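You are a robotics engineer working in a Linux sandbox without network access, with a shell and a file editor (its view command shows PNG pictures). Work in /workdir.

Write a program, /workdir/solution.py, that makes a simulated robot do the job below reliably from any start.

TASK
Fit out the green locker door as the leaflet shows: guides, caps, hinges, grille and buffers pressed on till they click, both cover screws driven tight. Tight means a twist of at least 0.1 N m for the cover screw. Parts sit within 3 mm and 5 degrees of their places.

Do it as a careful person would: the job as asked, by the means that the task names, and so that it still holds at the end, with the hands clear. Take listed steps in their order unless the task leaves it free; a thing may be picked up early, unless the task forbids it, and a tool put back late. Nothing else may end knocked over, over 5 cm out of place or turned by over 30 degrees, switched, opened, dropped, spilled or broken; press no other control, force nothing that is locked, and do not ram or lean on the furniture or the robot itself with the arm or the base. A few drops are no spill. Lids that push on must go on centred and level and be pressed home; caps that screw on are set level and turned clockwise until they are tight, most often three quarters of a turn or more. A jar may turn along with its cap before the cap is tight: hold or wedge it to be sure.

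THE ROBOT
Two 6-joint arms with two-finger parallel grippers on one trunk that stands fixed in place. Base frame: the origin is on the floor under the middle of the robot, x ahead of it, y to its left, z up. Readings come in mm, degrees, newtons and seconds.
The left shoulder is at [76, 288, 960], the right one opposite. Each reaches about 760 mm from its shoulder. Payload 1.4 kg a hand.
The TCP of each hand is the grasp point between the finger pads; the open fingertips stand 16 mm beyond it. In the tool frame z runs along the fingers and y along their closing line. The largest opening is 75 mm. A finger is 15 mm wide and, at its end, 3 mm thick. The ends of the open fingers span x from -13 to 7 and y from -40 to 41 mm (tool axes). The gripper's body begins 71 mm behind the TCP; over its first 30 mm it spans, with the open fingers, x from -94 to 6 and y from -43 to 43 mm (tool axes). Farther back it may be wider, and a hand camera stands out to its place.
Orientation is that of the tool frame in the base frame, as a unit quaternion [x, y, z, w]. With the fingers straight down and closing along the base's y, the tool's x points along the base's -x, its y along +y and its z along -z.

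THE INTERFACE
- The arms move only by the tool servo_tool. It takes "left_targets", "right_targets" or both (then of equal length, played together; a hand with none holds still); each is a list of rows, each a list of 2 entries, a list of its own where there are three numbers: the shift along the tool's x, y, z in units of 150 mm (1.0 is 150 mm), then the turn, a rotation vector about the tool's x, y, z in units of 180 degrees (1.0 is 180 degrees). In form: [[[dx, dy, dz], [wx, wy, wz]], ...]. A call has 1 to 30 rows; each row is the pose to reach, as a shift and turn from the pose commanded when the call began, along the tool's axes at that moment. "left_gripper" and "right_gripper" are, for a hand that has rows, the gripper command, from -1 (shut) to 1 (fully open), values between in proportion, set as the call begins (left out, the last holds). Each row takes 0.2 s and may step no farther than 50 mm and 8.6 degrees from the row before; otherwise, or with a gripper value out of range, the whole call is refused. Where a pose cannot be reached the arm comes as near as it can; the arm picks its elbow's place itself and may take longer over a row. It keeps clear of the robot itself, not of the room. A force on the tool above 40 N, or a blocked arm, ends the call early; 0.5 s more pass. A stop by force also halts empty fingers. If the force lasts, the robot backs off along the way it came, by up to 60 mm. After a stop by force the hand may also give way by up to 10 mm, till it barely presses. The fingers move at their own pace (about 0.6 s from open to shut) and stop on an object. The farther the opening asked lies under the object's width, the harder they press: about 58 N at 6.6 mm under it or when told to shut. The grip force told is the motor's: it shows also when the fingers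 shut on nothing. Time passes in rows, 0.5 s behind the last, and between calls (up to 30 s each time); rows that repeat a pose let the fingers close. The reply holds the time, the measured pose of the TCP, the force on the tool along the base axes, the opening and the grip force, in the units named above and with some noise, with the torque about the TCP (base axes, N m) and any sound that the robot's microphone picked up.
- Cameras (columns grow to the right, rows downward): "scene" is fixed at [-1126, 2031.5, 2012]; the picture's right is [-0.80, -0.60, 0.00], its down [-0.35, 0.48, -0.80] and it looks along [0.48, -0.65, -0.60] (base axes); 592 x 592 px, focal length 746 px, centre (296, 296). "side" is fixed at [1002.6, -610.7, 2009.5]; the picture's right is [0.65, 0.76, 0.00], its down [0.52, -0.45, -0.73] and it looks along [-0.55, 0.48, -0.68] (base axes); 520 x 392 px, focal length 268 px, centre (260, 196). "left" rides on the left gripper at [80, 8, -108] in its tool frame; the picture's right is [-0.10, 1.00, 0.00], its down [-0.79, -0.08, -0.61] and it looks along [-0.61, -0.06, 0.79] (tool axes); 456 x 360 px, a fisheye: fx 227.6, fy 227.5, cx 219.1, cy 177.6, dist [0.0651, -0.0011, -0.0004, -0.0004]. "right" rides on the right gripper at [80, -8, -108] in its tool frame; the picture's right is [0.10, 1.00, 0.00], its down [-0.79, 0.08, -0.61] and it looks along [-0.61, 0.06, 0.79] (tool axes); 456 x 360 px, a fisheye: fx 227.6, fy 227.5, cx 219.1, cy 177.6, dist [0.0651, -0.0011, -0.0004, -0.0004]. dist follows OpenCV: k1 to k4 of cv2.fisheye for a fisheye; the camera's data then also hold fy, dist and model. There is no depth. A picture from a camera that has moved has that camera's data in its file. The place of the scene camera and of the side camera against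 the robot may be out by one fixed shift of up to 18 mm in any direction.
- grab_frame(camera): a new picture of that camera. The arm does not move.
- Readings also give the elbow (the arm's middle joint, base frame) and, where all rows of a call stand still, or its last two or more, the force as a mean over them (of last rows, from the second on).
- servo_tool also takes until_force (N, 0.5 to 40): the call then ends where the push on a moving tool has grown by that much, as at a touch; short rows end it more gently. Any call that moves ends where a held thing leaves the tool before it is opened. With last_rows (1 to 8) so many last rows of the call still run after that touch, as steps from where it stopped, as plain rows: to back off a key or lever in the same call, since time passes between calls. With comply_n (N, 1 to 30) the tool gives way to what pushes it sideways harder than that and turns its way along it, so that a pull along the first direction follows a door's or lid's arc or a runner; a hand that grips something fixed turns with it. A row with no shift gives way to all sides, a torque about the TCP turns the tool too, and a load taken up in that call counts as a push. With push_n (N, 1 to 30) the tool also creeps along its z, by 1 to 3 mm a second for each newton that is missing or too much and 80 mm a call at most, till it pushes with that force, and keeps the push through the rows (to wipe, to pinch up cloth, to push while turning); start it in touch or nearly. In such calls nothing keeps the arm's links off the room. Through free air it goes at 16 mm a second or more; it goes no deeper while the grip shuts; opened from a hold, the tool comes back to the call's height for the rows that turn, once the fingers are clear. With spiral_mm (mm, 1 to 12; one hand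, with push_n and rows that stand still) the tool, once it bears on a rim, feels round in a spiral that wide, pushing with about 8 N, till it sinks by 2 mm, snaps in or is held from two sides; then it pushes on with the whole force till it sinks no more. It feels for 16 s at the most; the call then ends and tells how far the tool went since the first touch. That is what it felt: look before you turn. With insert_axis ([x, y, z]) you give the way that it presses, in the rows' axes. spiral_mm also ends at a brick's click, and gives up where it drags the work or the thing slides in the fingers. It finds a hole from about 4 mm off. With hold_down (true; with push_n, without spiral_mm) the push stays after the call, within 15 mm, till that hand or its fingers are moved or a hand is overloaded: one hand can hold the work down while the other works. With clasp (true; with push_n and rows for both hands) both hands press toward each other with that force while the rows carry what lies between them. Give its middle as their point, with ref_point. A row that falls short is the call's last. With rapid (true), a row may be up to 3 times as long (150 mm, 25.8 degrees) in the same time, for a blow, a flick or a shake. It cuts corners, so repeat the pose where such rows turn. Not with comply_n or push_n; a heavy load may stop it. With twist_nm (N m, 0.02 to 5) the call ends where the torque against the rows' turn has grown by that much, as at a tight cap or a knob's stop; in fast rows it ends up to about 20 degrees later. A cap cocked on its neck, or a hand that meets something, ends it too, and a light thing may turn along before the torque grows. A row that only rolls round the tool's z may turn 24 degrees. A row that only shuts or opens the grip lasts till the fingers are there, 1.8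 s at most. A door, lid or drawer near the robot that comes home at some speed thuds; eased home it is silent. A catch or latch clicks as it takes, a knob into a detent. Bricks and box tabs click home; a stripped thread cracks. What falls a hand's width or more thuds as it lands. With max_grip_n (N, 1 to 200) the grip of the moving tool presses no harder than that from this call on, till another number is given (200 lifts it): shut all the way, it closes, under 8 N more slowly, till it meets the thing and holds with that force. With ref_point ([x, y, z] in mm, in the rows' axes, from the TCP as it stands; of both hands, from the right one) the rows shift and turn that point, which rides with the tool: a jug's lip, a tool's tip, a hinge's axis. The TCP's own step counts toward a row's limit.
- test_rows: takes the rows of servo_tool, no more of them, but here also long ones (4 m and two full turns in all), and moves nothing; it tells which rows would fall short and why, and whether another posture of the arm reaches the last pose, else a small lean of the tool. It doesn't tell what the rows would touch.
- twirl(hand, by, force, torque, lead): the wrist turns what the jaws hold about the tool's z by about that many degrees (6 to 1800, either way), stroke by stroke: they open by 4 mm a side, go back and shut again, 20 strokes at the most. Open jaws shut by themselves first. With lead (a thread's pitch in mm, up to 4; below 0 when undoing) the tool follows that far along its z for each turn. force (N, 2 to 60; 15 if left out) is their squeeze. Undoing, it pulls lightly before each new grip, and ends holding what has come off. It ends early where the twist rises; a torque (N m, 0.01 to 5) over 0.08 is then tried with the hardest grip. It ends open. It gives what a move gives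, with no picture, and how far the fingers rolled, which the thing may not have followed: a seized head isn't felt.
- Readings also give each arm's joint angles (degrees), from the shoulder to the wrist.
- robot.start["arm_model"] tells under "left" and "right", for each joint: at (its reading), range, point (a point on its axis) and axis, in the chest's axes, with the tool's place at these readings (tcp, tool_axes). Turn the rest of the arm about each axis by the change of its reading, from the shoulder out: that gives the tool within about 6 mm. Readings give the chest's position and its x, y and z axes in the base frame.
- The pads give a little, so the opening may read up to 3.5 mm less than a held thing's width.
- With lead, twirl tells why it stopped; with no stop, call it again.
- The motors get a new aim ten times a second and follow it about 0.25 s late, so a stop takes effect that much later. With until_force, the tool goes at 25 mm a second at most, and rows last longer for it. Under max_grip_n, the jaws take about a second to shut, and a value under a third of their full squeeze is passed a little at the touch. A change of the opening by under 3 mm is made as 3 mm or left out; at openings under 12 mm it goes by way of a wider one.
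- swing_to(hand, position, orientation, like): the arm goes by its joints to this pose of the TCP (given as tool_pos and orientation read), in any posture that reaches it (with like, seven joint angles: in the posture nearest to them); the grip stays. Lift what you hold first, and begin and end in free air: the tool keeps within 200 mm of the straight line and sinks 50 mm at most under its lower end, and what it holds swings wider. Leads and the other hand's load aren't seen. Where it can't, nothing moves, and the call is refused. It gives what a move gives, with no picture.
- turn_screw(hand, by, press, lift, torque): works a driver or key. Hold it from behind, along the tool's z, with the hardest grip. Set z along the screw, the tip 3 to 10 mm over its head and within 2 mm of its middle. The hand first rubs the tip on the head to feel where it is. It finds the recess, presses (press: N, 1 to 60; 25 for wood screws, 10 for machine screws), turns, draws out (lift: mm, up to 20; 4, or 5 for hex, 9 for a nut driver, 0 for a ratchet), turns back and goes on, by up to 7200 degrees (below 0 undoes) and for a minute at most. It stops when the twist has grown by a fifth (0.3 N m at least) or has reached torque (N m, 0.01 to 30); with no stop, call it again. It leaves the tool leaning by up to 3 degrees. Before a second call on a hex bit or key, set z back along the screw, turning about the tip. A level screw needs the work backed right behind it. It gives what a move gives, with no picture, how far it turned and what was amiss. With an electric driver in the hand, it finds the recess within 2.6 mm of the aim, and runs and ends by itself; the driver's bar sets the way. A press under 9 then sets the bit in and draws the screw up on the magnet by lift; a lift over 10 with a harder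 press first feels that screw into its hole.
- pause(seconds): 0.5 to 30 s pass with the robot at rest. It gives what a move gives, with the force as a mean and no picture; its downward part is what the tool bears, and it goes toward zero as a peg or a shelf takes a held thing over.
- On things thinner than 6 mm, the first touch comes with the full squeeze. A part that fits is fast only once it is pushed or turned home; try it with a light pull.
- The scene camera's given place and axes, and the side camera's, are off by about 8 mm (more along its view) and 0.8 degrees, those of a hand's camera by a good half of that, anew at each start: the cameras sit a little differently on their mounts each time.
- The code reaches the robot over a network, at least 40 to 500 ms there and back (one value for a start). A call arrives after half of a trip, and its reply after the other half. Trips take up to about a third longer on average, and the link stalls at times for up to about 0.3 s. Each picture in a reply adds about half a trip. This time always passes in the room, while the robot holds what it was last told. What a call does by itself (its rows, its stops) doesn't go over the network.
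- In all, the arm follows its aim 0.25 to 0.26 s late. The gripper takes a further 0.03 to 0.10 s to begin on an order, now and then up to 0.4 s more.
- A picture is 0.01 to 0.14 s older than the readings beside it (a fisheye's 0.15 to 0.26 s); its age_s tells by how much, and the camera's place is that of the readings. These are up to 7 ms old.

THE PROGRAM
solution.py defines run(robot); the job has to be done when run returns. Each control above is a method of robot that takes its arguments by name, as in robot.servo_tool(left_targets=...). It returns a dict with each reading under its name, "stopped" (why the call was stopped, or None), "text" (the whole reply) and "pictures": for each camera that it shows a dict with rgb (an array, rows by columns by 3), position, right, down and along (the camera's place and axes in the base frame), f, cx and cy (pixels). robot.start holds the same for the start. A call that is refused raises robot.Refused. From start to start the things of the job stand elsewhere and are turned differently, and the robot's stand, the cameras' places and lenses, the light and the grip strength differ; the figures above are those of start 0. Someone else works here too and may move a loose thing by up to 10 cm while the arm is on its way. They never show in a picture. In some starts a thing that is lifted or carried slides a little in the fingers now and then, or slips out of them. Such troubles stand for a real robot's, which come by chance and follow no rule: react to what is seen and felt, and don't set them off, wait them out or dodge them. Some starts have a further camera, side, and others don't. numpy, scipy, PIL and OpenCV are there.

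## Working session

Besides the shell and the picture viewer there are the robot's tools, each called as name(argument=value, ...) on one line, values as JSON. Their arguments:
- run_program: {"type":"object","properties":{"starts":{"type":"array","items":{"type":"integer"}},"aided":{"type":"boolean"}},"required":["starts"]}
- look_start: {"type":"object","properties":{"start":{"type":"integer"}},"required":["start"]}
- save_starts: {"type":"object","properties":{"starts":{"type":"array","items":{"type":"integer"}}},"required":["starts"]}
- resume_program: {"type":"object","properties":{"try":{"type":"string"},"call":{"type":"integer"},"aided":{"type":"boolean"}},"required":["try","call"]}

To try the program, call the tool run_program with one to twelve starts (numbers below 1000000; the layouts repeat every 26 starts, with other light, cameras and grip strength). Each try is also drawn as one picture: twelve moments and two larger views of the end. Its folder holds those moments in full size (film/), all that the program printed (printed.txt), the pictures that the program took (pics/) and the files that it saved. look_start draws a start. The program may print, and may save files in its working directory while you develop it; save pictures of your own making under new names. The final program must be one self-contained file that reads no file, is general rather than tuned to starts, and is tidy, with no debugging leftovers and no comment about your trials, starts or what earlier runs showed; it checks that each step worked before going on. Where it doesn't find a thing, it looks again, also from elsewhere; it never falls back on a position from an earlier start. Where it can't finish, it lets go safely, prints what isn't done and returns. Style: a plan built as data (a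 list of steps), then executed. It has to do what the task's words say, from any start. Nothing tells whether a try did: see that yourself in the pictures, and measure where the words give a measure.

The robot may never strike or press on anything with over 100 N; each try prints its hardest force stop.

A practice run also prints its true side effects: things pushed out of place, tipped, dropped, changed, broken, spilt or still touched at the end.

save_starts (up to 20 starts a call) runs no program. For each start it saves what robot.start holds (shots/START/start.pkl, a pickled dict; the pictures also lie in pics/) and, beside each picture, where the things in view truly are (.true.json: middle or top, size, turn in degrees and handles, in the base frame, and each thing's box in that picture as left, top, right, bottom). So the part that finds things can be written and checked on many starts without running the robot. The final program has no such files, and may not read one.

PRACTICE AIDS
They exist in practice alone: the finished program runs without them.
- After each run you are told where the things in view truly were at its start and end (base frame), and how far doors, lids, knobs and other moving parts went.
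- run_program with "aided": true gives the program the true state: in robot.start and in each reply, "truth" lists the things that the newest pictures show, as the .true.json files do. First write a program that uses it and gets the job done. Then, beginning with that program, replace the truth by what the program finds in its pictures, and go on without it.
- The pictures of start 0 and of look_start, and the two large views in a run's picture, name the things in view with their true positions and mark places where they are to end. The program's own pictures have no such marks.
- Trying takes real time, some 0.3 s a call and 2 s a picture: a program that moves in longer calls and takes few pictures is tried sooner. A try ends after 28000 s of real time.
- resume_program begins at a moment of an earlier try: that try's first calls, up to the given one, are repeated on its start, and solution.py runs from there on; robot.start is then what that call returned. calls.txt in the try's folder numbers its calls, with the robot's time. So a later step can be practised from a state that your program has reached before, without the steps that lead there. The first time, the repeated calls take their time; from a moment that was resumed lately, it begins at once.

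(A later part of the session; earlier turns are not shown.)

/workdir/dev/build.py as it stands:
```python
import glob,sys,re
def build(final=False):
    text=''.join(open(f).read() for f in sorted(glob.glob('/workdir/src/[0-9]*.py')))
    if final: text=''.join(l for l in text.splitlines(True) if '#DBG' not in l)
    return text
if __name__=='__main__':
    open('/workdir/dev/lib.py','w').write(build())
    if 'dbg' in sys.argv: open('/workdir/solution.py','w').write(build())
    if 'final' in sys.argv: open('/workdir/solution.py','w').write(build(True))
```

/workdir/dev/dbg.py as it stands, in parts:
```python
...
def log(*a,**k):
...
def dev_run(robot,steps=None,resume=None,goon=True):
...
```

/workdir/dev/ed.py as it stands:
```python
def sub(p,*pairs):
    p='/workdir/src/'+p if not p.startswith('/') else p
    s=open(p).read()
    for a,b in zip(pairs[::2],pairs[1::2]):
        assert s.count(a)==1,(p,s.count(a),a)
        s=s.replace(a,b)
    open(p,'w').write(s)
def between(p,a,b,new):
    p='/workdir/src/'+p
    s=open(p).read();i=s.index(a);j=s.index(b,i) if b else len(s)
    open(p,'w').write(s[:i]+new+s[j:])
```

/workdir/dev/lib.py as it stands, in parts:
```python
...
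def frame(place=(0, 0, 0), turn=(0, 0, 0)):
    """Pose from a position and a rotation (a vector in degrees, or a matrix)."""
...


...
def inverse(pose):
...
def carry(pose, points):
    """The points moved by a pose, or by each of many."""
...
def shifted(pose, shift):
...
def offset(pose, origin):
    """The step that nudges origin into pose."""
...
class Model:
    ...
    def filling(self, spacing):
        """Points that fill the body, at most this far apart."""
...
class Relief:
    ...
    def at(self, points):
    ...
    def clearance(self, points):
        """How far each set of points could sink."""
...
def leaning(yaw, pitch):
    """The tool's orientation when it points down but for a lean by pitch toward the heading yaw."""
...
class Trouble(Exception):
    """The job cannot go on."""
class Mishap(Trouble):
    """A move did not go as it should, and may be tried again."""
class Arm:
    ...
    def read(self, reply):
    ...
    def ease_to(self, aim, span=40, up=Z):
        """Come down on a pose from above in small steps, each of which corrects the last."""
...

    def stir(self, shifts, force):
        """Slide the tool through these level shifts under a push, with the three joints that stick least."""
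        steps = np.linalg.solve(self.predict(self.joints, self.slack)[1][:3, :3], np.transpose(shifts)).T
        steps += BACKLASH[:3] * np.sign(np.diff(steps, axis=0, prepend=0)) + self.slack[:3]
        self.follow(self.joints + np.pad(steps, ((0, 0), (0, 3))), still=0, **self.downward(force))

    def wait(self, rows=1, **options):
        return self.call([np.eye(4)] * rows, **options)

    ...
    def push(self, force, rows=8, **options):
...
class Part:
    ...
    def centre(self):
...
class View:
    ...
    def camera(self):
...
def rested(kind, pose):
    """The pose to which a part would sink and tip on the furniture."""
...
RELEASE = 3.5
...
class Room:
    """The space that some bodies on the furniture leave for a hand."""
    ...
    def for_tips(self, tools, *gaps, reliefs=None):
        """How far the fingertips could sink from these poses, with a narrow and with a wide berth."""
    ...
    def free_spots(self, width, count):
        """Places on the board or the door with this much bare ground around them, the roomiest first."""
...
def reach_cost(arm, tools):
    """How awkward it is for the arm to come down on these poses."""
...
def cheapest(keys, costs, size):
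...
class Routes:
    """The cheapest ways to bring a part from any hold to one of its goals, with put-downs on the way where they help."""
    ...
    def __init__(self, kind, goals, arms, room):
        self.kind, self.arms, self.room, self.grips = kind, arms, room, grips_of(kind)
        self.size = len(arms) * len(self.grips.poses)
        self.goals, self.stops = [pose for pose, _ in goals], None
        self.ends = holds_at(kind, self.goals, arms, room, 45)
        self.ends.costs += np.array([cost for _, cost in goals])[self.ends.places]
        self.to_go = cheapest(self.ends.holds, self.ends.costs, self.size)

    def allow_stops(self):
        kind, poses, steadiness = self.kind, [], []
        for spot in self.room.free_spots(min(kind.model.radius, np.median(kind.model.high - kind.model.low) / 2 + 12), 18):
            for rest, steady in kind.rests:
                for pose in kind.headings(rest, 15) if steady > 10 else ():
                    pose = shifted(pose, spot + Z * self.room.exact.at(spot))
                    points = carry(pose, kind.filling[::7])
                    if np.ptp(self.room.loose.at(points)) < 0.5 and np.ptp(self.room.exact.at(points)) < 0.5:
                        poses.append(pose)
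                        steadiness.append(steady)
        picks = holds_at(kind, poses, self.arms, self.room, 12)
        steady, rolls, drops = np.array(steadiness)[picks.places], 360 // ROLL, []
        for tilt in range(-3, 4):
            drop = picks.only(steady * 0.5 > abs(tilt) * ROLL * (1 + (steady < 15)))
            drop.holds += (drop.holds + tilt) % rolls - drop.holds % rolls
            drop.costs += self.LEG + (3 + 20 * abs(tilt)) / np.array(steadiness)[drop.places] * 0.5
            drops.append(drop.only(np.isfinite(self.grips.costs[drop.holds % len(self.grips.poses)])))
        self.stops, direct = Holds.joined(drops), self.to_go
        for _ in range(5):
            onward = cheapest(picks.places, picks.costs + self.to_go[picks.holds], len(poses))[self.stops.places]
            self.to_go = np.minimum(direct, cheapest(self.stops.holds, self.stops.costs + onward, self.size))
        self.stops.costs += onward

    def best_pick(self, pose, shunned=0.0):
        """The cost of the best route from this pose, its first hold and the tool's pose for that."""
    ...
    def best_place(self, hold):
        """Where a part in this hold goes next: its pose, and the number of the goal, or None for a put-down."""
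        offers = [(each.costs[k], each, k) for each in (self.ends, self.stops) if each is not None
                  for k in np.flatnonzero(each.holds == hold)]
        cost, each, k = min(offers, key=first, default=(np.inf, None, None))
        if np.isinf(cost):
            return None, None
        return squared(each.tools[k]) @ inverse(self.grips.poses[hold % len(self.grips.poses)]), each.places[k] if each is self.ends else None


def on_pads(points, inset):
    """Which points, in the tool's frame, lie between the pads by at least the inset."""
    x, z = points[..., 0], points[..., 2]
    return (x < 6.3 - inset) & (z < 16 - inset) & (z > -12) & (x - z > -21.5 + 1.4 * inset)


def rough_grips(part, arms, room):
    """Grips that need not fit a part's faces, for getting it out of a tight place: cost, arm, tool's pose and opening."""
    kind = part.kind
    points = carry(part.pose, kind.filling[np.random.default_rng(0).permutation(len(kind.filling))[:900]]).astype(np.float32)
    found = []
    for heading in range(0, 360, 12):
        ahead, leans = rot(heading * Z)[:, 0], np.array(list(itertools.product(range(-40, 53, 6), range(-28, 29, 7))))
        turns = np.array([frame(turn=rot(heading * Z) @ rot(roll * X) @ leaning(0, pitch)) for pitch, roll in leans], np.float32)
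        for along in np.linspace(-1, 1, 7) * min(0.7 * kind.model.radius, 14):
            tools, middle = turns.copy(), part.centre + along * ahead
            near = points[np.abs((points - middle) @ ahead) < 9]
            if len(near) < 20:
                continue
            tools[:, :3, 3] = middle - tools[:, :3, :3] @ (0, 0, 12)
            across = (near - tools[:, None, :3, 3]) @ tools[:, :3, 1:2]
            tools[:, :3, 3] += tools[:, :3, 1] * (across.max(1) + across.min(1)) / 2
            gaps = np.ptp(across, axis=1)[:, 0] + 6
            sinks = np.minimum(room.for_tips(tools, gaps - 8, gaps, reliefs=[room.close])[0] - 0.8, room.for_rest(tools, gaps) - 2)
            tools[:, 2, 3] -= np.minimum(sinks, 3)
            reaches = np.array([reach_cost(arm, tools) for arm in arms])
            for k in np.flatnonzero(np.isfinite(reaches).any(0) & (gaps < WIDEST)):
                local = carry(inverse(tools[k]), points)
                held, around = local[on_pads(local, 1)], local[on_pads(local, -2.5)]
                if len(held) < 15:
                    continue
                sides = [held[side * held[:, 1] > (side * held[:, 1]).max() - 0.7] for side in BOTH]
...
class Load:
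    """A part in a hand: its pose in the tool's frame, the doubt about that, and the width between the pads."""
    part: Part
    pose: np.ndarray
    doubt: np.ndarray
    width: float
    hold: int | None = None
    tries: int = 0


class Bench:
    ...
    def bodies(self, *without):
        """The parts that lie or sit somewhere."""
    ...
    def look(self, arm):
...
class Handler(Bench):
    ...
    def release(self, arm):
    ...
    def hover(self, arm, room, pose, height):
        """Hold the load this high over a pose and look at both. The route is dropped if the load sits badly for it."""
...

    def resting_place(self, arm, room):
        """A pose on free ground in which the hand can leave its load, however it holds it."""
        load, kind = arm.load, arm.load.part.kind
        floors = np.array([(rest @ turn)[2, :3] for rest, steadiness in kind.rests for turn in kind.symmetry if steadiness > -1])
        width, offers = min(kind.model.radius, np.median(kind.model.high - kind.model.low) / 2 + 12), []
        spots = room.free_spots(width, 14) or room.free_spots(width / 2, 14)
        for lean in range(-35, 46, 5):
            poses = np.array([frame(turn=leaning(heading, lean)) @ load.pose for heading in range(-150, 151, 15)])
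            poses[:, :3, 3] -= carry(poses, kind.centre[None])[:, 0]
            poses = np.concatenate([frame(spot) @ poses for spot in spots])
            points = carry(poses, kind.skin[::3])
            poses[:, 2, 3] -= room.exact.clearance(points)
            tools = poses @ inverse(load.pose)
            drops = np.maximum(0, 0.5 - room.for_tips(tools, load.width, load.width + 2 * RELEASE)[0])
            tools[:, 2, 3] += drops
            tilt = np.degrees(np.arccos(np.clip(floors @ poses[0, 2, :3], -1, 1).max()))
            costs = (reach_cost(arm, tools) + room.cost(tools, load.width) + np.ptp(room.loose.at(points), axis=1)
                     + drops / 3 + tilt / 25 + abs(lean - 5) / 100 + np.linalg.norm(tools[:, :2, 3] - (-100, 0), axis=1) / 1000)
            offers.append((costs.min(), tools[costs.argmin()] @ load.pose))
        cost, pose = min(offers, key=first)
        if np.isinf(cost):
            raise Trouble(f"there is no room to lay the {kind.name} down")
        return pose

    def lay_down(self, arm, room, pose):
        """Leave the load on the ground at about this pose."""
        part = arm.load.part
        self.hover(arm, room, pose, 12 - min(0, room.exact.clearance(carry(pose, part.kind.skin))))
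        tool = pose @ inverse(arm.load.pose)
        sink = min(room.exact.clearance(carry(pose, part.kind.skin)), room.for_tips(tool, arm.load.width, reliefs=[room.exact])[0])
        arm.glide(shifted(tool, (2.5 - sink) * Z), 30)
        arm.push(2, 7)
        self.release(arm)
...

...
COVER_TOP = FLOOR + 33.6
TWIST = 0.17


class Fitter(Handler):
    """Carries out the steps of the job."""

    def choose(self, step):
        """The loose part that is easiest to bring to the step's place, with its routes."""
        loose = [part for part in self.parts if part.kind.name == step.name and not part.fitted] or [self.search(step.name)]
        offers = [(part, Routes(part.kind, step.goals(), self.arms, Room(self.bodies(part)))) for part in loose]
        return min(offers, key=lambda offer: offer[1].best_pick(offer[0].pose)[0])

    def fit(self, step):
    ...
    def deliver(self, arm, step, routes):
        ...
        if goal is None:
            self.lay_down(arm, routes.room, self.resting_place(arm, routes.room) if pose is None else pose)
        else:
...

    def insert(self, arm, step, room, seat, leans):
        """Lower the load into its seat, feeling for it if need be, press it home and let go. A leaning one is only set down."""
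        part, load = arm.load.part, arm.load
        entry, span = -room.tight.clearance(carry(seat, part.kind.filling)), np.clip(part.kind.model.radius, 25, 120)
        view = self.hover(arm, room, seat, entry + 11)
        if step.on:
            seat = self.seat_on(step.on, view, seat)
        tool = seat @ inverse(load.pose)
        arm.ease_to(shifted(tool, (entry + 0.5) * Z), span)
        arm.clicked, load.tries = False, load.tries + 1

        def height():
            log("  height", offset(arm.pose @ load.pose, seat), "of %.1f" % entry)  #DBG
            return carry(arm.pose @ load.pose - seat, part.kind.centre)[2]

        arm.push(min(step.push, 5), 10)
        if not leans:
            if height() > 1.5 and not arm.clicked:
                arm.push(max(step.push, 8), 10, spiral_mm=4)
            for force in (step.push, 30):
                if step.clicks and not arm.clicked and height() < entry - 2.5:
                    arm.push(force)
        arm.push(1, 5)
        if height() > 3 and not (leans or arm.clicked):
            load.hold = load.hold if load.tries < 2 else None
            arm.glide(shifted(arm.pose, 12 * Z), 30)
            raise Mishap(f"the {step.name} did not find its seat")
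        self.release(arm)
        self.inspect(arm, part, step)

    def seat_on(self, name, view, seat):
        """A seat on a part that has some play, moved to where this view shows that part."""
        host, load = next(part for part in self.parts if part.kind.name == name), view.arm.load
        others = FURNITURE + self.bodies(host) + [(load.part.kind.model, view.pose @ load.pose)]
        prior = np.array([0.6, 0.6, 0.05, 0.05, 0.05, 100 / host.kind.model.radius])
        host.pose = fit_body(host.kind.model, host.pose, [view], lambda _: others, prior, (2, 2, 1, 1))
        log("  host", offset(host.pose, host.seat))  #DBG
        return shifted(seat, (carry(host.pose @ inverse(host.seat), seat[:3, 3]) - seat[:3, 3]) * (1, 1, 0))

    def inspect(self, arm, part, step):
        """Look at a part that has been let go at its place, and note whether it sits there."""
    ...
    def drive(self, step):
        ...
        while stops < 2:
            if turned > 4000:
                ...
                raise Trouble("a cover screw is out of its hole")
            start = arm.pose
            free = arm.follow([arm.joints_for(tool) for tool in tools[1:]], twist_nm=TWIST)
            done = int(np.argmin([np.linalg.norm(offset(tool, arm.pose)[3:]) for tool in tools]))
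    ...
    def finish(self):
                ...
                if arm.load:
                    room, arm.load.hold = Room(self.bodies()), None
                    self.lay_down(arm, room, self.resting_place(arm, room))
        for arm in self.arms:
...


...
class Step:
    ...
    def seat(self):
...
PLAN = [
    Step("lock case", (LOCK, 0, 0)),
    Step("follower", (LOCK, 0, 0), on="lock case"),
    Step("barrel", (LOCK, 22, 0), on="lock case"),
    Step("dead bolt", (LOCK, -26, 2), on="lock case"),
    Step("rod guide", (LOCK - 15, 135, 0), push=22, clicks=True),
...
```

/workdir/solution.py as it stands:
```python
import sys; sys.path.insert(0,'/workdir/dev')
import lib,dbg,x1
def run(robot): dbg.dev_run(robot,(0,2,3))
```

```bash
cd /workdir; cat src/64_finding.py
```

```text
# ---------------------------------------------------------------- finding parts

LANDMARKS = [(DOOR, np.eye(4)), (BOARD, np.eye(4))]
FURNITURE = LANDMARKS + [(TABLE_TOP, np.eye(4))]
WORKTOP = (-330, -640), (330, 640)
GROUND = Relief(FURNITURE, *WORKTOP, TABLE - 1)
# A tone is the log of red over green, of blue over green and of brightness.
# Each paint has a mean tone, a spread, and a rate at which it gets warmer in the shade.
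PAINTS = {name: np.array(numbers, np.float32) for name, numbers in {
    "wood": (0.15, -0.19, -0.08, 0.03, 0.04, 0.25, 0.05), "brown": (0.19, -0.19, -0.4, 0.055, 0.06, 0.45, 0.05),
    "green": (-0.23, -0.145, -0.05, 0.04, 0.04, 0.4, 0.08), "table": (0.0, 0.0, 0.0, 0.022, 0.028, 0.27, 0.02),
    "pin": (-0.21, -0.11, -0.1, 0.08, 0.06, 0.35, 0.05), "paper": (0.03, -0.05, 0.3, 0.035, 0.045, 0.4, 0.05),
    "steel": (-0.005, 0.025, 0.28, 0.025, 0.035, 0.38, 0.06), "white": (0.025, -0.015, 0.35, 0.02, 0.03, 0.4, 0.12),
    "brass": (0.1, -0.52, -0.1, 0.09, 0.1, 0.42, 0.36), "cream": (0.055, -0.16, 0.22, 0.025, 0.04, 0.42, 0.2),
    "slate": (0.025, 0.02, -0.75, 0.055, 0.07, 0.36, 0.1), "rubber": (0.05, -0.02, -1.2, 0.065, 0.085, 0.38, 0.1),
    "red": (0.98, -0.1, -0.75, 0.12, 0.07, 0.42, 0.1), "amber": (0.5, -0.72, -0.55, 0.09, 0.2, 0.25, 0.3),
    "black": (0.07, -0.12, -0.7, 0.08, 0.14, 0.5, 0.05), "shade": (0.06, -0.08, -0.55, 0.08, 0.1, 0.55, 0.05),
    "print": (-0.02, -0.05, 0.0, 0.09, 0.07, 0.45, 0.0), "hand": (0.03, -0.04, -1.0, 0.06, 0.07, 0.35, 0.0),
    "void": (0.0, 0.0, 0.0, 0.1, 0.1, 0.6, 0.0)}.items()}
SURE, ANYTHING, SLACK, ROUGH = 2.0, 1.5, 0.9, 0.05


def likelihood(tones, paint):
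    """The log of how likely these tones are for a paint."""
    red, blue, light = np.moveaxis(tones - paint[..., :3], -1, 0)
    red_spread, blue_spread, light_spread, warming = np.moveaxis(paint[..., 3:], -1, 0)
    grain = np.clip(1 - 0.9 * light, 0.85, 2.2)
    hue = ((red + 0.4 * warming * light) / red_spread) ** 2 + ((blue - warming * light) / blue_spread) ** 2
    return (-3.5 * np.log1p((hue / grain ** 2 + (light / light_spread) ** 2) / 4)
            - np.log(red_spread * blue_spread * light_spread * grain))


def widened(mask, size):
    return cv2.dilate(mask.astype(np.uint8), np.ones((size, size))) > 0


class Evidence:
    """What a view says about things that lie there besides the known bodies."""

    def __init__(self, view, bodies):
        self.view, self.bodies = view, list(bodies)
        self.logs = np.log(view.image(1) + 12)
        self.tones = np.dstack([self.logs[..., 0] - self.logs[..., 1], self.logs[..., 2] - self.logs[..., 1], self.logs.mean(-1)])
        self.known, self.heights, self.trust = np.zeros((3, *view.blind.shape), np.float32)
        drawing = view.draw(self.bodies, None, 1, 1)
        paints = np.array(drawing.paints)
        tops = [drawing.inner((paints == name)[drawing.label]) & ~view.blind for name in ("wood", "green", "table")]
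        tinted = np.concatenate([self.tones[top] - PAINTS[name][:3] for top, name in zip(tops, ("wood", "green"))])
        if len(tinted) > 2000:
            view.arm.cast = np.median(tinted, 0)
        self.tones -= view.arm.cast
        self.expect(drawing, np.ones(view.blind.shape, bool))
        for top, name, level, tight in zip(tops, ("wood", "green", "table"), (0, FLOOR, TABLE),
                                           ((0.03, 0.035, 0.08), (0.03, 0.03, 0.08), (0.02, 0.025, 0.045))):
            flat = top & (np.abs(self.heights - level) < 0.1) & (self.trust == 1)
            bare = self.open_ground(flat) if name == "table" else flat
            lighter = (self.tones - self.smooth(bare, PAINTS[name][:3], PAINTS[name][3:6]))[flat]
            shaded = np.maximum(self.known[flat] - np.where(lighter[:, 2] > 0, 2.5, 1), ANYTHING)
            self.known[flat] = np.maximum(likelihood(lighter, np.r_[0, 0, 0, tight, 0]), shaded)

    def expect(self, drawing, mask):
        """Take what a drawing shows at these pixels as known."""
        area, label = drawing.area, drawing.inner(drawing.label)
        names, paint = np.unique(drawing.paints, return_inverse=True)
        known, square = np.full(label.shape, ANYTHING, np.float32), np.ones((3, 3))
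        for index in np.unique(paint[label]):
            mine = widened(paint[label] == index, 3)
            known[mine] = np.maximum(known[mine], likelihood(self.tones[area][mine], PAINTS[names[index]]))
        edges = cv2.morphologyEx(drawing.group[label].astype(np.float32), cv2.MORPH_GRADIENT, square) > 0
        trust = np.where(edges, 0.5, 1) * ~self.view.blind[area] * (label > 0)
        heights = self.view.camera[2, 3] + drawing.inner(np.tensordot(self.view.camera[2, :3], drawing.rays, 1) / drawing.nearness)
        for old, new in ((self.known, known), (self.trust, trust), (self.heights, heights)):
            old[area][mask] = new[mask]

    def add(self, body):
        drawing = self.view.draw([body] + self.bodies, self.view.window(*body, 3), 1, 1)
        mine = widened(drawing.inner(drawing.owner[drawing.label] == 0), 3)
        self.expect(drawing, mine)
        self.trust[drawing.area][mine] *= 0.3
        self.bodies.append(body)

    def open_ground(self, flat):
        """The wide stretches of a flat top that no sharp edge fences off."""
        slope = np.hypot(*np.gradient(cv2.GaussianBlur(self.tones[..., 2], (0, 0), 1.2)))
        calm = cv2.erode((flat & (slope < 0.02)).astype(np.uint8), np.ones((3, 3)))
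        _, patch, sizes, _ = cv2.connectedComponentsWithStats(calm, connectivity=4)
        return (calm > 0) & (sizes[patch, cv2.CC_STAT_AREA] > 0.3 * sizes[1:, cv2.CC_STAT_AREA].max(initial=0))

    def smooth(self, flat, mean, spread):
        """The tone of a flat top around each pixel, with its soft shadows but without what lies on it."""
        tones, flat = self.tones[1::4, 1::4], flat[1::4, 1::4]
        local = np.broadcast_to(mean, tones.shape)
        for width, share in ((10, 1), (5, 0.6), (2.5, 0.4), (1.5, 0.25)):
            weight = flat * np.exp(-0.5 * (((tones - local) / (spread * (1, 1, share))) ** 2).sum(-1))
            sums = cv2.GaussianBlur(np.dstack([(tones - local) * weight[..., None], weight]).astype(np.float32), (0, 0), width)
            local = local + sums[..., :3] / (sums[..., 3:] + 0.03)
        return cv2.resize(local, self.tones.shape[1::-1])

    def odds(self, paint, top):
        """For each pixel, the odds that this paint shows there on something no higher than the top."""
        odds = np.clip(likelihood(self.tones, PAINTS[paint]) - self.known, -SURE, SURE) * self.trust
        odds[(odds < 0) & (self.heights > top + 8)] *= 0.3
        return odds

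    def colours(self, body, paint):
        """How much better the colours are explained with this body, the pixels that it takes, and how dark its holes are."""
        drawing = self.view.draw([body] + self.bodies, self.view.window(*body, 5), 1, 1)
        label = drawing.inner(drawing.label)
        mine = drawing.owner[label] == 0
        tones, trust, known = (values[drawing.area] for values in (self.tones, self.trust, self.known))
        inside = np.tanh((likelihood(tones[mine], np.array([PAINTS[name] for name in drawing.paints])[label[mine]]) - known[mine]) / (2 * SURE))
        ring = widened(mine, 9) & ~widened(mine, 3)
        around = np.tanh((likelihood(tones[ring], PAINTS[paint]) - known[ring]) / (2 * SURE))
        pits = mine & (np.array(drawing.paints) == "black")[label] & (trust > 0)
        rims = mine & widened(pits, 5) & ~pits
        depth = np.tanh((tones[rims, 2].mean() - tones[pits, 2].mean() - 0.17) / 0.15) if rims.any() else 0
        return inside @ trust[mine] - np.maximum(around - 0.2, 0) @ trust[ring], trust[mine].sum(), depth * min(pits.sum(), 40) ** 0.5

    def edges(self, body):
        """How much better the edges are explained with this body, and the tiles that its edges cross."""
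        window = self.view.window(*body, 2)
        drawing, empty = self.view.draw([body] + self.bodies, window), self.view.draw(self.bodies, window)
        crossed = drawing.by_tile(sum(drawing.inner(border) for border in drawing.borders([0])))
        chosen = np.nonzero((crossed > 0) & (drawing.by_tile(self.view.blind[drawing.area]) < 0.5))
        if not len(chosen[0]):
            return 0.0, 0
        image = 60 * self.logs
        return (empty.misfit(image, chosen) - drawing.misfit(image, chosen)).sum(), len(chosen[0])


def paint_plans(evidence, paints, grid):
    """For each paint, how well the views agree on it just above each cell of the ground."""
    best = -np.inf
    for height in (4, 14):
        level, total = np.dstack([grid[..., :2], np.minimum(GROUND.at(grid), FLOOR) + height]), 0
        for each in evidence:
            total += each.view.plan(np.dstack([~each.view.blind * np.float32(1)] + [each.odds(paint, height) for paint in paints]), level)
        best = np.maximum(best, total[..., 1:] / (total[..., :1] + 4))
    return dict(zip(paints, np.moveaxis(np.maximum(best, -0.2), -1, 0)))


def likely_spots(kind, plan, grid, count):
    """The peaks of a paint's plan, at the size of this kind of part."""
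    width, spots = np.median(kind.model.high - kind.model.low), []
    plan = cv2.GaussianBlur(plan, (0, 0), np.clip(width / 4, 2.5, 10) / (grid[1, 0, 0] - grid[0, 0, 0]))
    while len(spots) < count and plan.max() > 0.02:
        spots.append(grid[np.unravel_index(plan.argmax(), plan.shape)])
        plan[np.linalg.norm(grid - spots[-1], axis=-1) < np.clip(kind.model.radius * 0.9, 18, 45)] = 0
    return spots


def best_views(evidence, points, count):
    """The views that show the points largest, from different sides if they can."""
    middle, chosen = points.mean(0), []
    worth = {each: each.view.sees(points).mean() / np.linalg.norm(each.view.camera[:3, 3] - middle) ** 2 for each in evidence}
    while len(chosen) < count and max(worth.values()) > 0:
        chosen.append(max(worth, key=worth.get))
        for each in worth:
            apart = angle_between(each.view.camera[:3, 3] - middle, chosen[-1].view.camera[:3, 3] - middle)
            worth[each] *= (each is not chosen[-1]) * min(1, 0.4 + apart / 40)
    return chosen


def laid(kind, pose, spot):
    """The pose shifted so that the part lies on the furniture with its centre over the spot."""
    pose = shifted(pose, (spot - carry(pose, kind.centre)) * (1, 1, 0))
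    return shifted(pose, -Z * GROUND.clearance(carry(pose, kind.filling)))


def outlines(kind, evidence, poses, spot, reach):
    """For each pose, the shift within reach at which the part's outline best covers its paint, and how well."""
    cell, level = kind.cell, np.clip(GROUND.at(spot), TABLE, FLOOR)
    half, slide = int((kind.model.radius * 1.15 + 25) / cell), int(reach / cell)
    grid = level_grid(spot - (half + slide) * cell, spot + (half + slide + 0.5) * cell, cell, level)
    plans = np.dstack([each.view.plan(each.odds(kind.paint, level), grid) for each in evidence])
    plans = np.maximum(plans, plans / 2).astype(np.float32)
    worth = np.array([SURE * each.view.plan(each.trust, grid[half:, half:][:2 * slide + 2, :2 * slide + 2]).mean() + 0.1 for each in evidence])
    eyes = np.array([each.view.camera[:3, 3] for each in evidence], np.float32)[:, None]
    found = []
    for pose in poses:
        points = carry(pose, kind.filling).astype(np.float32)
        cast = eyes[..., :2] + (points[:, :2] - eyes[..., :2]) * (eyes[..., 2:] - level) / np.maximum(eyes[..., 2:] - points[:, 2:], 20)
        cells = np.clip((cast - spot[:2]) / cell + half + 0.5, 0, 2 * half).astype(int)
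        low, high = cells.min((0, 1)), cells.max((0, 1)) + 1
        outline = np.zeros((*(high - low), len(eyes)), np.float32)
        outline[cells[..., 0] - low[0], cells[..., 1] - low[1], np.arange(len(eyes))[:, None]] = 1
        scores = cv2.matchTemplate(plans[low[0]:high[0] + 2 * slide, low[1]:high[1] + 2 * slide], outline, cv2.TM_CCORR)
        shift = (np.array(np.unravel_index(scores.argmax(), scores.shape)) - slide) * cell
        found.append((scores.max(), shifted(pose, (*shift, 0)), scores.max() / (outline.sum((0, 1)) @ worth)))
    return sorted(found, key=first, reverse=True)


def rough_poses(kind, evidence, spot, count):
    """The most promising poses of a part near a spot."""
    radius = kind.model.radius
    step, rests = np.degrees(2.6 * kind.cell / radius), kind.rests[:1 if radius > 70 else None]
    poses = [laid(kind, pose, spot) for rest, _ in rests for pose in kind.headings(rest, step * 1.5)]
    found = outlines(kind, evidence, poses, spot, max(14, radius * 0.9))
    log("      rough", kind.name, spot, "%.2f" % found[0][2])  #DBG
    if found[0][2] < ROUGH:
        return []
    spot = carry(found[0][1], kind.centre) * (1, 1, 0)
    poses = [pose for rest, _ in kind.rests for pose in kind.headings(rest, step)]
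    if radius > 40:
        axis = np.argmax(kind.model.high - kind.model.low)
        poses = [pose for pose in poses if any(abs(pose[:3, axis] @ other[:3, axis]) > np.cos(np.radians(2 * step)) for _, other, _ in found[:6])]
    around = np.array([X, Y, -X, -Y])
    slope = (GROUND.at(spot + around * radius * 0.8) > TABLE + 1) @ around
    if slope.any() and kind.tumbles:
        leans = (20, 40) if radius < 30 else (np.degrees(6 / radius), np.degrees(13 / radius))
        poses += [frame(turn=np.cross(unit(slope), Z) * lean) @ pose for lean in leans for pose in poses]
    chosen = []
    for _, pose, _ in outlines(kind, evidence, [laid(kind, pose, spot) for pose in poses], spot, 10):
        if len(chosen) < count and all(np.linalg.norm(kind.apart(pose, other)[3:]) > 35 for other in chosen):
            chosen.append(pose)
    return chosen


def judged(kind, pose, evidence):
    """The part at this pose, with how much of the views it explains and how well."""
    colours, pixels, holes = np.sum([each.colours((kind.model, pose), kind.paint) for each in evidence], 0)
    edges, tiles = np.sum([each.edges((kind.model, pose)) for each in evidence], 0)
    sharpness = edges / (tiles + 2)
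    part = Part(kind, pose, colours / 30 + edges + holes, min(2 * colours / (pixels + 20) + SLACK, sharpness), sharpness)
    part.info = "%d/%.2f/%.2f" % (part.score, 2 * colours / (pixels + 20), edges / (tiles + 2))  #DBG
    return part


def refined(kind, pose, evidence, scales, level=False, freedom=1.0):
    """The part near this pose that fits the views; a level one only slides and turns about the upright."""
    turn = min(12, 300 / kind.model.radius)
    prior = np.array([6, 6, 4, turn, turn, turn]) * freedom * ((1, 1, 0.1 / freedom, 0.01, 0.01, 1) if level else 1)
    others = {each.view: each.bodies for each in evidence}
    part = judged(kind, fit_body(kind.model, pose, list(others), others.get, prior, scales), evidence)
    part.level = level
    return part


def rested(kind, pose):
    """The pose to which a part would sink and tip on the furniture."""
    leans = np.mgrid[-4:5, -4:5, 0:1].reshape(3, -1).T
    centre = carry(pose, kind.centre)
    for step in (4, 0.9, 0.2):
        turns = Rotation.from_rotvec(leans * step, degrees=True).as_matrix()
        sinks = GROUND.clearance((carry(pose, kind.filling) - centre) @ turns.swapaxes(1, 2) + centre)
        pose = nudged(pose, np.r_[0, 0, 0, leans[np.argmax(sinks - 1e-4 * np.abs(leans).sum(1))] * step], centre)
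    return laid(kind, pose, centre)


def settled(part, evidence):
    """The part in the nearest pose in which it would lie still on the furniture, if the views allow that."""
    other = part
    for _ in range(2):
        other = refined(part.kind, rested(part.kind, other.pose), evidence, (1,), True)
    return other if other.score > 0.87 * part.score else part


def ranked(parts):
    return sorted(parts, key=lambda part: -part.score)


def find_near(kind, evidence, spot):
    """The best account of a part of this kind near the spot, or None."""
    radius = kind.model.radius
    around = np.array([X, Y, -X, -Y, 0 * Z]) * min(radius, 80) * 0.6
    evidence = best_views(evidence, spot + around + np.clip(GROUND.at(spot), TABLE, FLOOR) * Z, 4)
    if not evidence:
        return None
    parts = ranked(refined(kind, pose, evidence, (2, 2, 1)) for pose in rough_poses(kind, evidence, spot, 6 if radius < 45 else 3))
    if not parts or parts[0].merit < 0.3:
        return None
    parts = ranked(refined(kind, part.pose, evidence, (2, 1, 1)) for part in parts[:2])
    parts = ranked(parts + [refined(kind, pose, evidence, (2, 1, 1)) for pose in kind.twins(parts[0].pose)])
    parts.insert(0, settled(parts[0], evidence))
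    log("   ", kind.name, parts[0].centre.round(), parts[0].level, *["%s t%d" % (p.info, angle_between(p.pose[:3, 2], Z)) for p in parts])  #DBG
    return parts[0]


def overlap(a, b):
    """The share of the smaller of two parts that lies within the other."""
    small, large = sorted((a, b), key=lambda part: part.kind.model.radius)
    return np.mean(large.kind.model.distance(carry(inverse(large.pose) @ small.pose, small.kind.filling[::5])) < 1)


def find_leaflet(evidence):
    kind, grid = KINDS["leaflet"], level_grid((BOARD.high[0] + 24, -600), (330, 600), 6, TABLE)
    plan = sum(each.view.plan(np.clip(7.5 - each.known, -SURE, SURE) * each.trust, grid) for each in evidence)
    plan /= sum(each.view.plan(each.trust, grid) for each in evidence) + 1
    pose = best_rectangle(plan, grid, (0, -215), (120, 215), range(-20, 21, 2))[1]
    evidence = best_views(evidence, carry(pose, kind.filling[::50]), 5)
    poses = [fit_body(kind.model, shifted(pose, X * shift), [each.view for each in evidence], lambda view: FURNITURE,
                      np.array([30, 30, 1, 0.5, 0.5, 5]), (8, 8, 8, 4, 4, 2)) for shift in (0, -20, -40)]
    return Part(kind, max(poses, key=lambda pose: sum(each.edges((kind.model, pose))[0] for each in evidence)))


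def find_parts(evidence, names, low=WORKTOP[0], high=WORKTOP[1], plain=0.5):
    """As many of the named parts as the views show, the plainest first. Each one found becomes known to the evidence."""
    found, tried, names, grid = [], [], list(names), level_grid(low, high, 3, 0)
    taken = Relief([body for body in evidence[0].bodies if body[0] not in (DOOR, BOARD, TABLE_TOP)], *WORKTOP, -np.inf, 3)

    def account(name, spot):
        for kind, place, part in tried:
            if kind == name and np.linalg.norm(place - spot) < 8:
                return part
        tried.append((name, spot, find_near(KINDS[name], evidence, spot)))
        return tried[-1][2]

    for count, least in ((2, 1.4), (5, 1.25), (6, 0.9), (10, plain)):
        plans = paint_plans(evidence, sorted({KINDS[name].paint for name in names}), grid) if names else {}
        for name in sorted(names, key=lambda name: -KINDS[name].bulk):
            if count < 6 and KINDS[name].model.radius < 13 and len(names) > names.count(name):
                continue
            free = (GROUND.at(grid) >= TABLE) & np.isinf(taken.grown(3).at(grid))
            offers = []
            for spot in likely_spots(KINDS[name], plans[KINDS[name].paint] * free, grid, count):
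                part = account(name, spot)
                if part and part.merit > least and all(overlap(part, other) < 0.15 for other in found):
                    offers.append(part)
                    if part.merit > 1.4:
                        break
            if offers:
                part = max(offers, key=lambda part: part.merit)
                found.append(part)
                names.remove(name)
                tried = [each for each in tried if np.linalg.norm((each[1] - part.centre)[:2]) > part.kind.model.radius + 20]
                log("found", name, part.centre.round(), part.info, part.level)  #DBG
                taken.add(*part.body)
                for each in evidence:
                    each.add(part.body)
    return found
```

```bash
cd /workdir/dev; cat > /tmp/e.py <<'EOF'
from ed import sub, between
between('76_fitting.py','    def insert(self','    def seat_on(','''    def insert(self, arm, step, room, seat, leans):
        """Lower the load into its seat, aiming anew while it stands on the rim, and let go. A leaning one is only set down."""
        part, load, aim = arm.load.part, arm.load, seat
        rim = part.kind.filling[:, 2].min() - room.tight.clearance(carry(seat, part.kind.filling))
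        arm.clicked = False
        for tries, peck in enumerate(PECKS):
            view = self.hover(arm, room, aim, rim + (7 if tries else 10))
            if step.on:
                aim = self.seat_on(step.on, view, seat)
            arm.ease_to(shifted(aim @ inverse(load.pose), (rim - 0.7) * Z + peck), np.clip(part.kind.model.radius, 25, 120))
            arm.push(min(step.push, 5), 10)
            if not leans:
                self.press_home(arm, step, aim, rim, tries in SPIRALS)
            arm.push(1, 4)
            if leans or arm.clicked or height(arm, aim) < 3:
                self.release(arm)
                return self.inspect(arm, part, step)
            self.feel_rim(arm, aim, rim)
        load.hold = None
        raise Mishap(f"the {step.name} did not find its seat")

    def press_home(self, arm, step, seat, rim, feeling):
        """Push on a load that is not yet home, and feel around for the seat if that is wanted."""
        def short():
            return not arm.clicked and (step.clicks or height(arm, seat) > 1.5)

        if short() and (step.clicks or height(arm, seat) < rim - 2):
            arm.push(max(step.push, 9))
        if short() and feeling:
            arm.push(max(step.push, 8), 10, spiral_mm=8 if height(arm, seat) > rim - 4 else 4)
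        if short() and step.clicks and height(arm, seat) < rim - 7:
            arm.push(30)

    def feel_rim(self, arm, seat, rim):
        """A load that stands on the rim tells how low it hangs, which a picture along the camera's ray does not."""
        view = self.look(arm)
        pose, rise = arm.pose @ arm.load.pose, rim - height(arm, seat)
        if abs(rise) < 2.5:
            ray = view.camera[:3, 3] - carry(pose, arm.load.part.kind.centre)
            arm.load.pose = inverse(arm.pose) @ shifted(pose, 0.7 * rise * ray / ray[2])

''')
sub('76_fitting.py','''TWIST = 0.17

''','''TWIST = 0.17
# How the aim is shifted from one try at a seat to the next, and the tries that end with a spiral.
PECKS = 0.7 * np.array([0 * X, 0 * X, 0 * X, X, -X, Y, -Y])
SPIRALS = (2, 4, 6)


def height(arm, seat):
    """How far the load's centre is above where it would be in the seat."""
    log("  height", offset(arm.pose @ arm.load.pose, seat))  #DBG
    return carry(arm.pose @ arm.load.pose - seat, arm.load.part.kind.centre)[2]

''',
'''            self.lay_down(arm, routes.room, self.resting_place(arm, routes.room) if pose is None else pose)''',
'''            self.lay_down(arm, routes.room, routes.any_place(arm) if pose is None else pose)''',
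'''                    room, arm.load.hold = Room(self.bodies()), None
                    self.lay_down(arm, room, self.resting_place(arm, room))''',
'''                    part, arm.load.hold = arm.load.part, None
                    routes = Routes(part.kind, [(part.pose, 0)], self.arms, Room(self.bodies()))
                    self.lay_down(arm, routes.room, routes.any_place(arm))''',
'''            start = arm.pose
''','')
between('74_handling.py','    def resting_place(','    def lay_down(','')
between('50_arm.py','    def stir(','    def wait(','')
sub('70_survey.py','''    tries: int = 0
''','')
sub('66_routes.py','''        kind, poses, steadiness = self.kind, [], []
        for spot in self.room.free_spots(min(kind.model.radius, np.median(kind.model.high - kind.model.low) / 2 + 12), 18):
''','''        kind, poses, steadiness = self.kind, [], []
        width = min(kind.model.radius, np.median(kind.model.high - kind.model.low) / 2 + 12)
        self.spots = self.room.free_spots(width, 18) or self.room.free_spots(width / 2, 18)
        for spot in self.spots:
''',
'''            onward = cheapest(picks.places, picks.costs + self.to_go[picks.holds], len(poses))[self.stops.places]
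            self.to_go = np.minimum(direct, cheapest(self.stops.holds, self.stops.costs + onward, self.size))
        self.stops.costs += onward
''','''            onward = cheapest(picks.places, picks.costs + self.to_go[picks.holds], len(poses))
            self.to_go = np.minimum(direct, cheapest(self.stops.holds, self.stops.costs + onward[self.stops.places], self.size))
        self.stops.costs += onward[self.stops.places]
        self.rests = np.reshape(poses, (-1, 4, 4)), onward
''',
'''each.places[k] if each is self.ends else None
''','''each.places[k] if each is self.ends else None

    def onward_costs(self, poses):
        """The cost of going on after a part is let go in these poses, all over one spot."""
        rests, onward = self.rests
        near = np.linalg.norm(carry(rests, self.kind.centre[None])[:, 0, :2] - carry(poses[0], self.kind.centre)[:2], axis=1) < 5
        turns = (rests[near, None] @ np.array(self.kind.symmetry))[..., :3, :3]
        angles = np.degrees(np.arccos(np.clip((np.einsum("pij,rsij->prs", poses[:, :3, :3], turns).max(2) - 1) / 2, -1, 1)))
        return np.min(onward[near] + angles / 15, axis=1, initial=6)

    def any_place(self, arm):
        """A pose on free ground in which the hand can leave its load, however it holds it, and from which a route goes on."""
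        if self.stops is None:
            self.allow_stops()
        load, kind, room, offers = arm.load, self.kind, self.room, []
        floors = np.array([(rest @ turn)[2, :3] for rest, steadiness in kind.rests for turn in kind.symmetry if steadiness > -1])
        for lean, spot in itertools.product(range(-35, 51, 5), self.spots):
            poses = np.array([frame(turn=leaning(heading, lean)) @ load.pose for heading in range(-150, 151, 15)])
            poses[:, :3, 3] += spot - carry(poses, kind.centre[None])[:, 0]
            points = carry(poses, kind.skin[::3])
            poses[:, 2, 3] -= room.exact.clearance(points)
            tools = poses @ inverse(load.pose)
            drops = np.maximum(0, 0.5 - room.for_tips(tools, load.width, load.width + 2 * RELEASE)[0])
            tools[:, 2, 3] += drops
            tilt = np.degrees(np.arccos(np.clip(floors @ poses[0, 2, :3], -1, 1).max()))
            costs = (reach_cost(arm, tools) + room.cost(tools, load.width) + np.ptp(room.loose.at(points), axis=1)
                     + drops / 3 + tilt / 25 + abs(lean - 5) / 100 + 0.7 * self.onward_costs(poses))
            offers.append((costs.min(), tools[costs.argmin()] @ load.pose))
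        cost, pose = min(offers, key=first, default=(np.inf, None))
        log(" any place %.1f" % cost)  #DBG
        if np.isinf(cost):
            raise Trouble(f"there is no room to lay the {kind.name} down")
        return pose
''',
'''self.goals, self.stops = [pose for pose, _ in goals], None''','''self.goals, self.stops, self.spots, self.rests = [pose for pose, _ in goals], None, [], None''')
EOF
python /tmp/e.py; python build.py; cat > /tmp/t1.py <<'EOF'
import sys; sys.path.insert(0,'/workdir/dev')
import lib,dbg,pickle,time,numpy as np
from lib import *
f,k,n=pickle.load(open('/workdir/runs/023_start9/state03.pkl','rb'))
step=PLAN[3];part,R=f.choose(step)
g=rough_grips(part,f.arms,R.room);_,arm,tool,gap=g[0]
arm.load=Load(part,inverse(tool)@part.pose,np.eye(6),gap-6)
t=time.time();p=R.any_place(arm);print(time.time()-t,p.round(2));p=rested(part.kind,p);print(R.best_pick(p)[:2])
print(open('trace.txt').read())
EOF
cd /tmp && OMP_NUM_THREADS=1 python t1.py
```

```text
Traceback (most recent call last):
  File "/tmp/e.py", line 1, in <module>
    from ed import sub, between
ModuleNotFoundError: No module named 'ed'
Traceback (most recent call last):
  File "/tmp/t1.py", line 8, in <module>
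    t=time.time();p=R.any_place(arm);print(time.time()-t,p.round(2));p=rested(part.kind,p);print(R.best_pick(p)[:2])
                    ^^^^^^^^^^^
AttributeError: 'Routes' object has no attribute 'any_place'
```

```bash
cd /workdir/dev; PYTHONPATH=. python /tmp/e.py; python build.py; cd /tmp && OMP_NUM_THREADS=1 python t1.py
```

```text
0.43834662437438965 [[ -1.    0.   -0.1  62.5]
 [  0.1   0.2  -1.  263.6]
 [ -0.   -1.   -0.2  10. ]
 [  0.    0.    0.    1. ]]
(np.float64(3.2314008696117695), np.int64(1197))
 any place 4.7
```

```bash
cd /workdir; cat > solution.py <<'EOF'
import sys,os; sys.path.insert(0,'/workdir/dev')
import lib,dbg
def run(robot):
    s=int(os.getcwd().split('start')[-1])
    dbg.dev_run(robot,range(13) if s in (9,12) else range(13,21))
EOF
```

```text
(no output)
```

run_program(starts=[9,12,4,15])

```text
start 9: the program ran to its end; ended at 2000 s after 982 calls; force stops 0; side effects: none; picture: runs/025_start9/film.png
truly, at the start (base frame, mm): lock case middle [345.0, 225.0, 757.0], turned -90.0 degrees; latch follower middle [420.0, 205.0, 766.0], turned -90.0 degrees; profile barrel middle [490.0, 205.0, 765.0], turned -90.0 degrees; dead bolt middle [652.0, 257.0, 747.0], turned -4.0 degrees; flat latch rod middle [490.0, 325.0, 766.0], turned 0.0 degrees; flat latch rod middle [490.0, 375.0, 766.0], turned 0.0 degrees; green lock cover middle [390.0, -355.0, 768.0], turned 0.0 degrees; door stiffener middle [323.0, -20.0, 760.0], turned -90.0 degrees; rod guide middle [578.0, 420.0, 754.0], turned 113.0 degrees; door buffer middle [600.0, -245.0, 759.0], turned 110.0 degrees; clip-on hinge middle [443.0, -230.0, 765.0], turned -15.0 degrees; cover screw middle [315.0, -285.0, 756.0], turned 149.0 degrees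; rod guide middle [469.0, 287.0, 760.0], turned -122.0 degrees; push cap middle [547.0, -301.0, 761.0], turned -173.0 degrees; door buffer middle [621.0, -177.0, 759.0], turned 29.0 degrees; clip-on hinge middle [529.0, -358.0, 765.0], turned 62.0 degrees
truly, at the end (base frame, mm): lock case middle [431.0, -21.0, 760.0], turned -90.0 degrees; dead bolt middle [393.0, -284.0, 764.0], turned -120.0 degrees; flat latch rod middle [446.0, -105.0, 771.0], turned -90.0 degrees; flat latch rod middle [416.0, 63.0, 771.0], turned 90.0 degrees; green lock cover middle [431.0, -21.0, 772.0], turned 90.0 degrees; door stiffener middle [323.0, -20.0, 760.0], turned -90.0 degrees; rod guide middle [446.0, -156.0, 768.0], turned -90.0 degrees; push cap middle [693.0, -69.0, 748.0], turned -135.0 degrees; door buffer middle [601.0, -244.0, 759.0], turned 64.0 degrees; clip-on hinge middle [443.0, -230.0, 765.0], turned -15.0 degrees; rod guide middle [416.0, 114.0, 768.0], turned 91.0 degrees; push cap middle [547.0, -301.0, 761.0], turned -173.0 degrees; door buffer middle [622.0, -176.0, 759.0], turned 50.0 degrees; clip-on hinge middle [529.0, -359.0, 765.0], turned 62.0 degrees; vent grille middle [617.0, -353.0, 760.0], turned 154.0 degrees; amber screwdriver middle [468.0, -422.0, 772.0], turned 0.0 degrees
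failed: ['3 the dead bolt does not go home', '9 the cover screw does not go home', '10 the cover screw does not go home', '11 a cover screw is out of its hole']

start 12: the program ran to its end; ended at 1064 s after 620 calls; force stops 2, the hardest at 44 N; side effects: none; picture: runs/025_start12/film.png
truly, at the start (base frame, mm): lock case middle [380.0, 399.0, 757.0], turned 20.0 degrees; latch follower middle [420.0, 205.0, 766.0], turned -90.0 degrees; profile barrel middle [340.0, 193.0, 765.0], turned 94.0 degrees; dead bolt middle [527.0, 187.0, 764.0], turned 168.0 degrees; flat latch rod middle [490.0, 325.0, 766.0], turned 0.0 degrees; flat latch rod middle [490.0, 375.0, 766.0], turned 0.0 degrees; green lock cover middle [390.0, -355.0, 768.0], turned 0.0 degrees; door stiffener middle [323.0, -20.0, 760.0], turned -90.0 degrees; rod guide middle [372.0, 243.0, 760.0], turned -106.0 degrees; push cap middle [624.0, 28.0, 761.0], turned 30.0 degrees; door buffer middle [662.0, -199.0, 747.0], turned 123.0 degrees; clip-on hinge middle [398.0, -243.0, 765.0], turned -107.0 degrees; cover screw middle [268.0, -21.0, 744.0], turned -56.0 degrees; rod guide middle [463.0, 243.0, 760.0], turned -158.0 degrees; push cap middle [563.0, -255.0, 761.0], turned -168.0 degrees; door buffer middle [605.0, -262.0, 759.0], turned 85.0 degrees
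truly, at the end (base frame, mm): lock case middle [431.0, -21.0, 760.0], turned -90.0 degrees; flat latch rod middle [446.0, -108.0, 771.0], turned -90.0 degrees; flat latch rod middle [416.0, 64.0, 771.0], turned 90.0 degrees; green lock cover middle [431.0, -21.0, 772.0], turned 90.0 degrees; door stiffener middle [323.0, -20.0, 760.0], turned -90.0 degrees; rod guide middle [416.0, 114.0, 768.0], turned 91.0 degrees; push cap middle [624.0, 28.0, 761.0], turned 30.0 degrees; door buffer middle [662.0, -199.0, 747.0], turned 123.0 degrees; clip-on hinge middle [398.0, -243.0, 765.0], turned -107.0 degrees; cover screw middle [268.0, -21.0, 744.0], turned -56.0 degrees; rod guide middle [446.0, -156.0, 768.0], turned 91.0 degrees; clip-on hinge middle [496.0, -248.0, 765.0], turned -152.0 degrees; cover screw middle [272.0, -259.0, 744.0], turned -137.0 degrees; vent grille middle [631.0, -373.0, 759.0], turned 38.0 degrees; amber screwdriver middle [468.0, -422.0, 772.0], turned 0.0 degrees
failed: ['9 no hand can take the cover screw', '10 no hand can take the cover screw', '11 a cover screw is out of its hole', '12 a cover screw is out of its hole']

start 4: the program ran to its end; ended at 1465 s after 875 calls; force stops 1, the hardest at 40 N; side effects: none; picture: runs/025_start4/film.png
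truly, at the start (base frame, mm): lock case middle [367.0, 172.0, 757.0], turned -54.0 degrees; latch follower middle [322.0, 84.0, 755.0], turned -127.0 degrees; profile barrel middle [468.0, 145.0, 765.0], turned 95.0 degrees; dead bolt middle [576.0, 138.0, 764.0], turned -5.0 degrees; flat latch rod middle [540.0, 225.0, 766.0], turned 0.0 degrees; flat latch rod middle [540.0, 275.0, 766.0], turned 0.0 degrees; green lock cover middle [440.0, -455.0, 768.0], turned 0.0 degrees; door stiffener middle [373.0, -120.0, 760.0], turned -90.0 degrees; rod guide middle [588.0, 324.0, 753.0], turned 84.0 degrees; push cap middle [665.0, -334.0, 761.0], turned 134.0 degrees; door buffer middle [675.0, -379.0, 759.0], turned -24.0 degrees; clip-on hinge middle [453.0, -365.0, 765.0], turned -90.0 degrees; cover screw middle [321.0, -382.0, 744.0], turned 156.0 degrees; rod guide middle [540.0, 165.0, 765.0], turned -90.0 degrees; push cap middle [600.0, -340.0, 761.0], turned 97.0 degrees; door buffer middle [604.0, -427.0, 759.0], turned 164.0 degrees
truly, at the end (base frame, mm): lock case middle [369.0, 173.0, 757.0], turned -54.0 degrees; latch follower middle [323.0, 85.0, 754.0], turned -125.0 degrees; profile barrel middle [470.0, 146.0, 765.0], turned 95.0 degrees; dead bolt middle [578.0, 139.0, 764.0], turned -5.0 degrees; flat latch rod middle [543.0, 226.0, 766.0], turned 0.0 degrees; flat latch rod middle [543.0, 276.0, 766.0], turned 0.0 degrees; green lock cover middle [442.0, -454.0, 768.0], turned 0.0 degrees; door stiffener middle [559.0, -119.0, 763.0], turned 90.0 degrees; rod guide middle [588.0, 330.0, 748.0], turned -90.0 degrees; push cap middle [560.0, 23.0, 767.0], turned -170.0 degrees; door buffer middle [446.0, -15.0, 766.0], turned -131.0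 degrees; clip-on hinge middle [617.0, -10.0, 768.0], turned -90.0 degrees; rod guide middle [542.0, 166.0, 765.0], turned -90.0 degrees; push cap middle [559.0, -261.0, 767.0], turned 126.0 degrees; door buffer middle [445.0, -221.0, 766.0], turned -168.0 degrees; clip-on hinge middle [617.0, -227.0, 769.0], turned -90.0 degrees
failed: ['15 the hinge does not go home']

start 15: the program ran to its end; ended at 1681 s after 756 calls; force stops 6, the hardest at 40 N; side effects: none; picture: runs/025_start15/film.png
truly, at the start (base frame, mm): lock case middle [345.0, 175.0, 757.0], turned -90.0 degrees; latch follower middle [414.0, 184.0, 766.0], turned 1.0 degrees; profile barrel middle [466.0, 215.0, 765.0], turned -134.0 degrees; dead bolt middle [549.0, 207.0, 764.0], turned 53.0 degrees; flat latch rod middle [490.0, 275.0, 766.0], turned 0.0 degrees; flat latch rod middle [490.0, 325.0, 766.0], turned 0.0 degrees; green lock cover middle [309.0, -421.0, 768.0], turned 65.0 degrees; door stiffener middle [323.0, -70.0, 760.0], turned -90.0 degrees; rod guide middle [367.0, 288.0, 760.0], turned -59.0 degrees; push cap middle [530.0, -292.0, 761.0], turned -90.0 degrees; door buffer middle [590.0, -303.0, 759.0], turned 78.0 degrees; clip-on hinge middle [646.0, -430.0, 753.0], turned 106.0 degrees; cover screw middle [490.0, -391.0, 756.0], turned -12.0 degrees; rod guide middle [293.0, 181.0, 760.0], turned 173.0 degrees; push cap middle [619.0, -286.0, 761.0], turned -94.0 degrees; clip-on hinge middle [465.0, -315.0, 765.0], turned -90.0 degrees
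truly, at the end (base frame, mm): lock case middle [345.0, 175.0, 757.0], turned -90.0 degrees; latch follower middle [414.0, 184.0, 766.0], turned 1.0 degrees; profile barrel middle [466.0, 214.0, 765.0], turned -134.0 degrees; dead bolt middle [549.0, 207.0, 764.0], turned 53.0 degrees; flat latch rod middle [491.0, 275.0, 766.0], turned 0.0 degrees; flat latch rod middle [534.0, 312.0, 766.0], turned -2.0 degrees; green lock cover middle [309.0, -421.0, 768.0], turned 65.0 degrees; door stiffener middle [508.0, -71.0, 763.0], turned -90.0 degrees; rod guide middle [367.0, 288.0, 760.0], turned -58.0 degrees; push cap middle [508.0, -213.0, 767.0], turned 118.0 degrees; door buffer middle [394.0, -173.0, 766.0], turned -154.0 degrees; clip-on hinge middle [646.0, -430.0, 753.0], turned 106.0 degrees; cover screw middle [490.0, -391.0, 756.0], turned -12.0 degrees; rod guide middle [294.0, 181.0, 760.0], turned 173.0 degrees; push cap middle [508.0, 71.0, 767.0], turned -46.0 degrees; door buffer middle [394.0, 33.0, 766.0], turned -6.0 degrees
failed: ['15 no hand can take the hinge']
```

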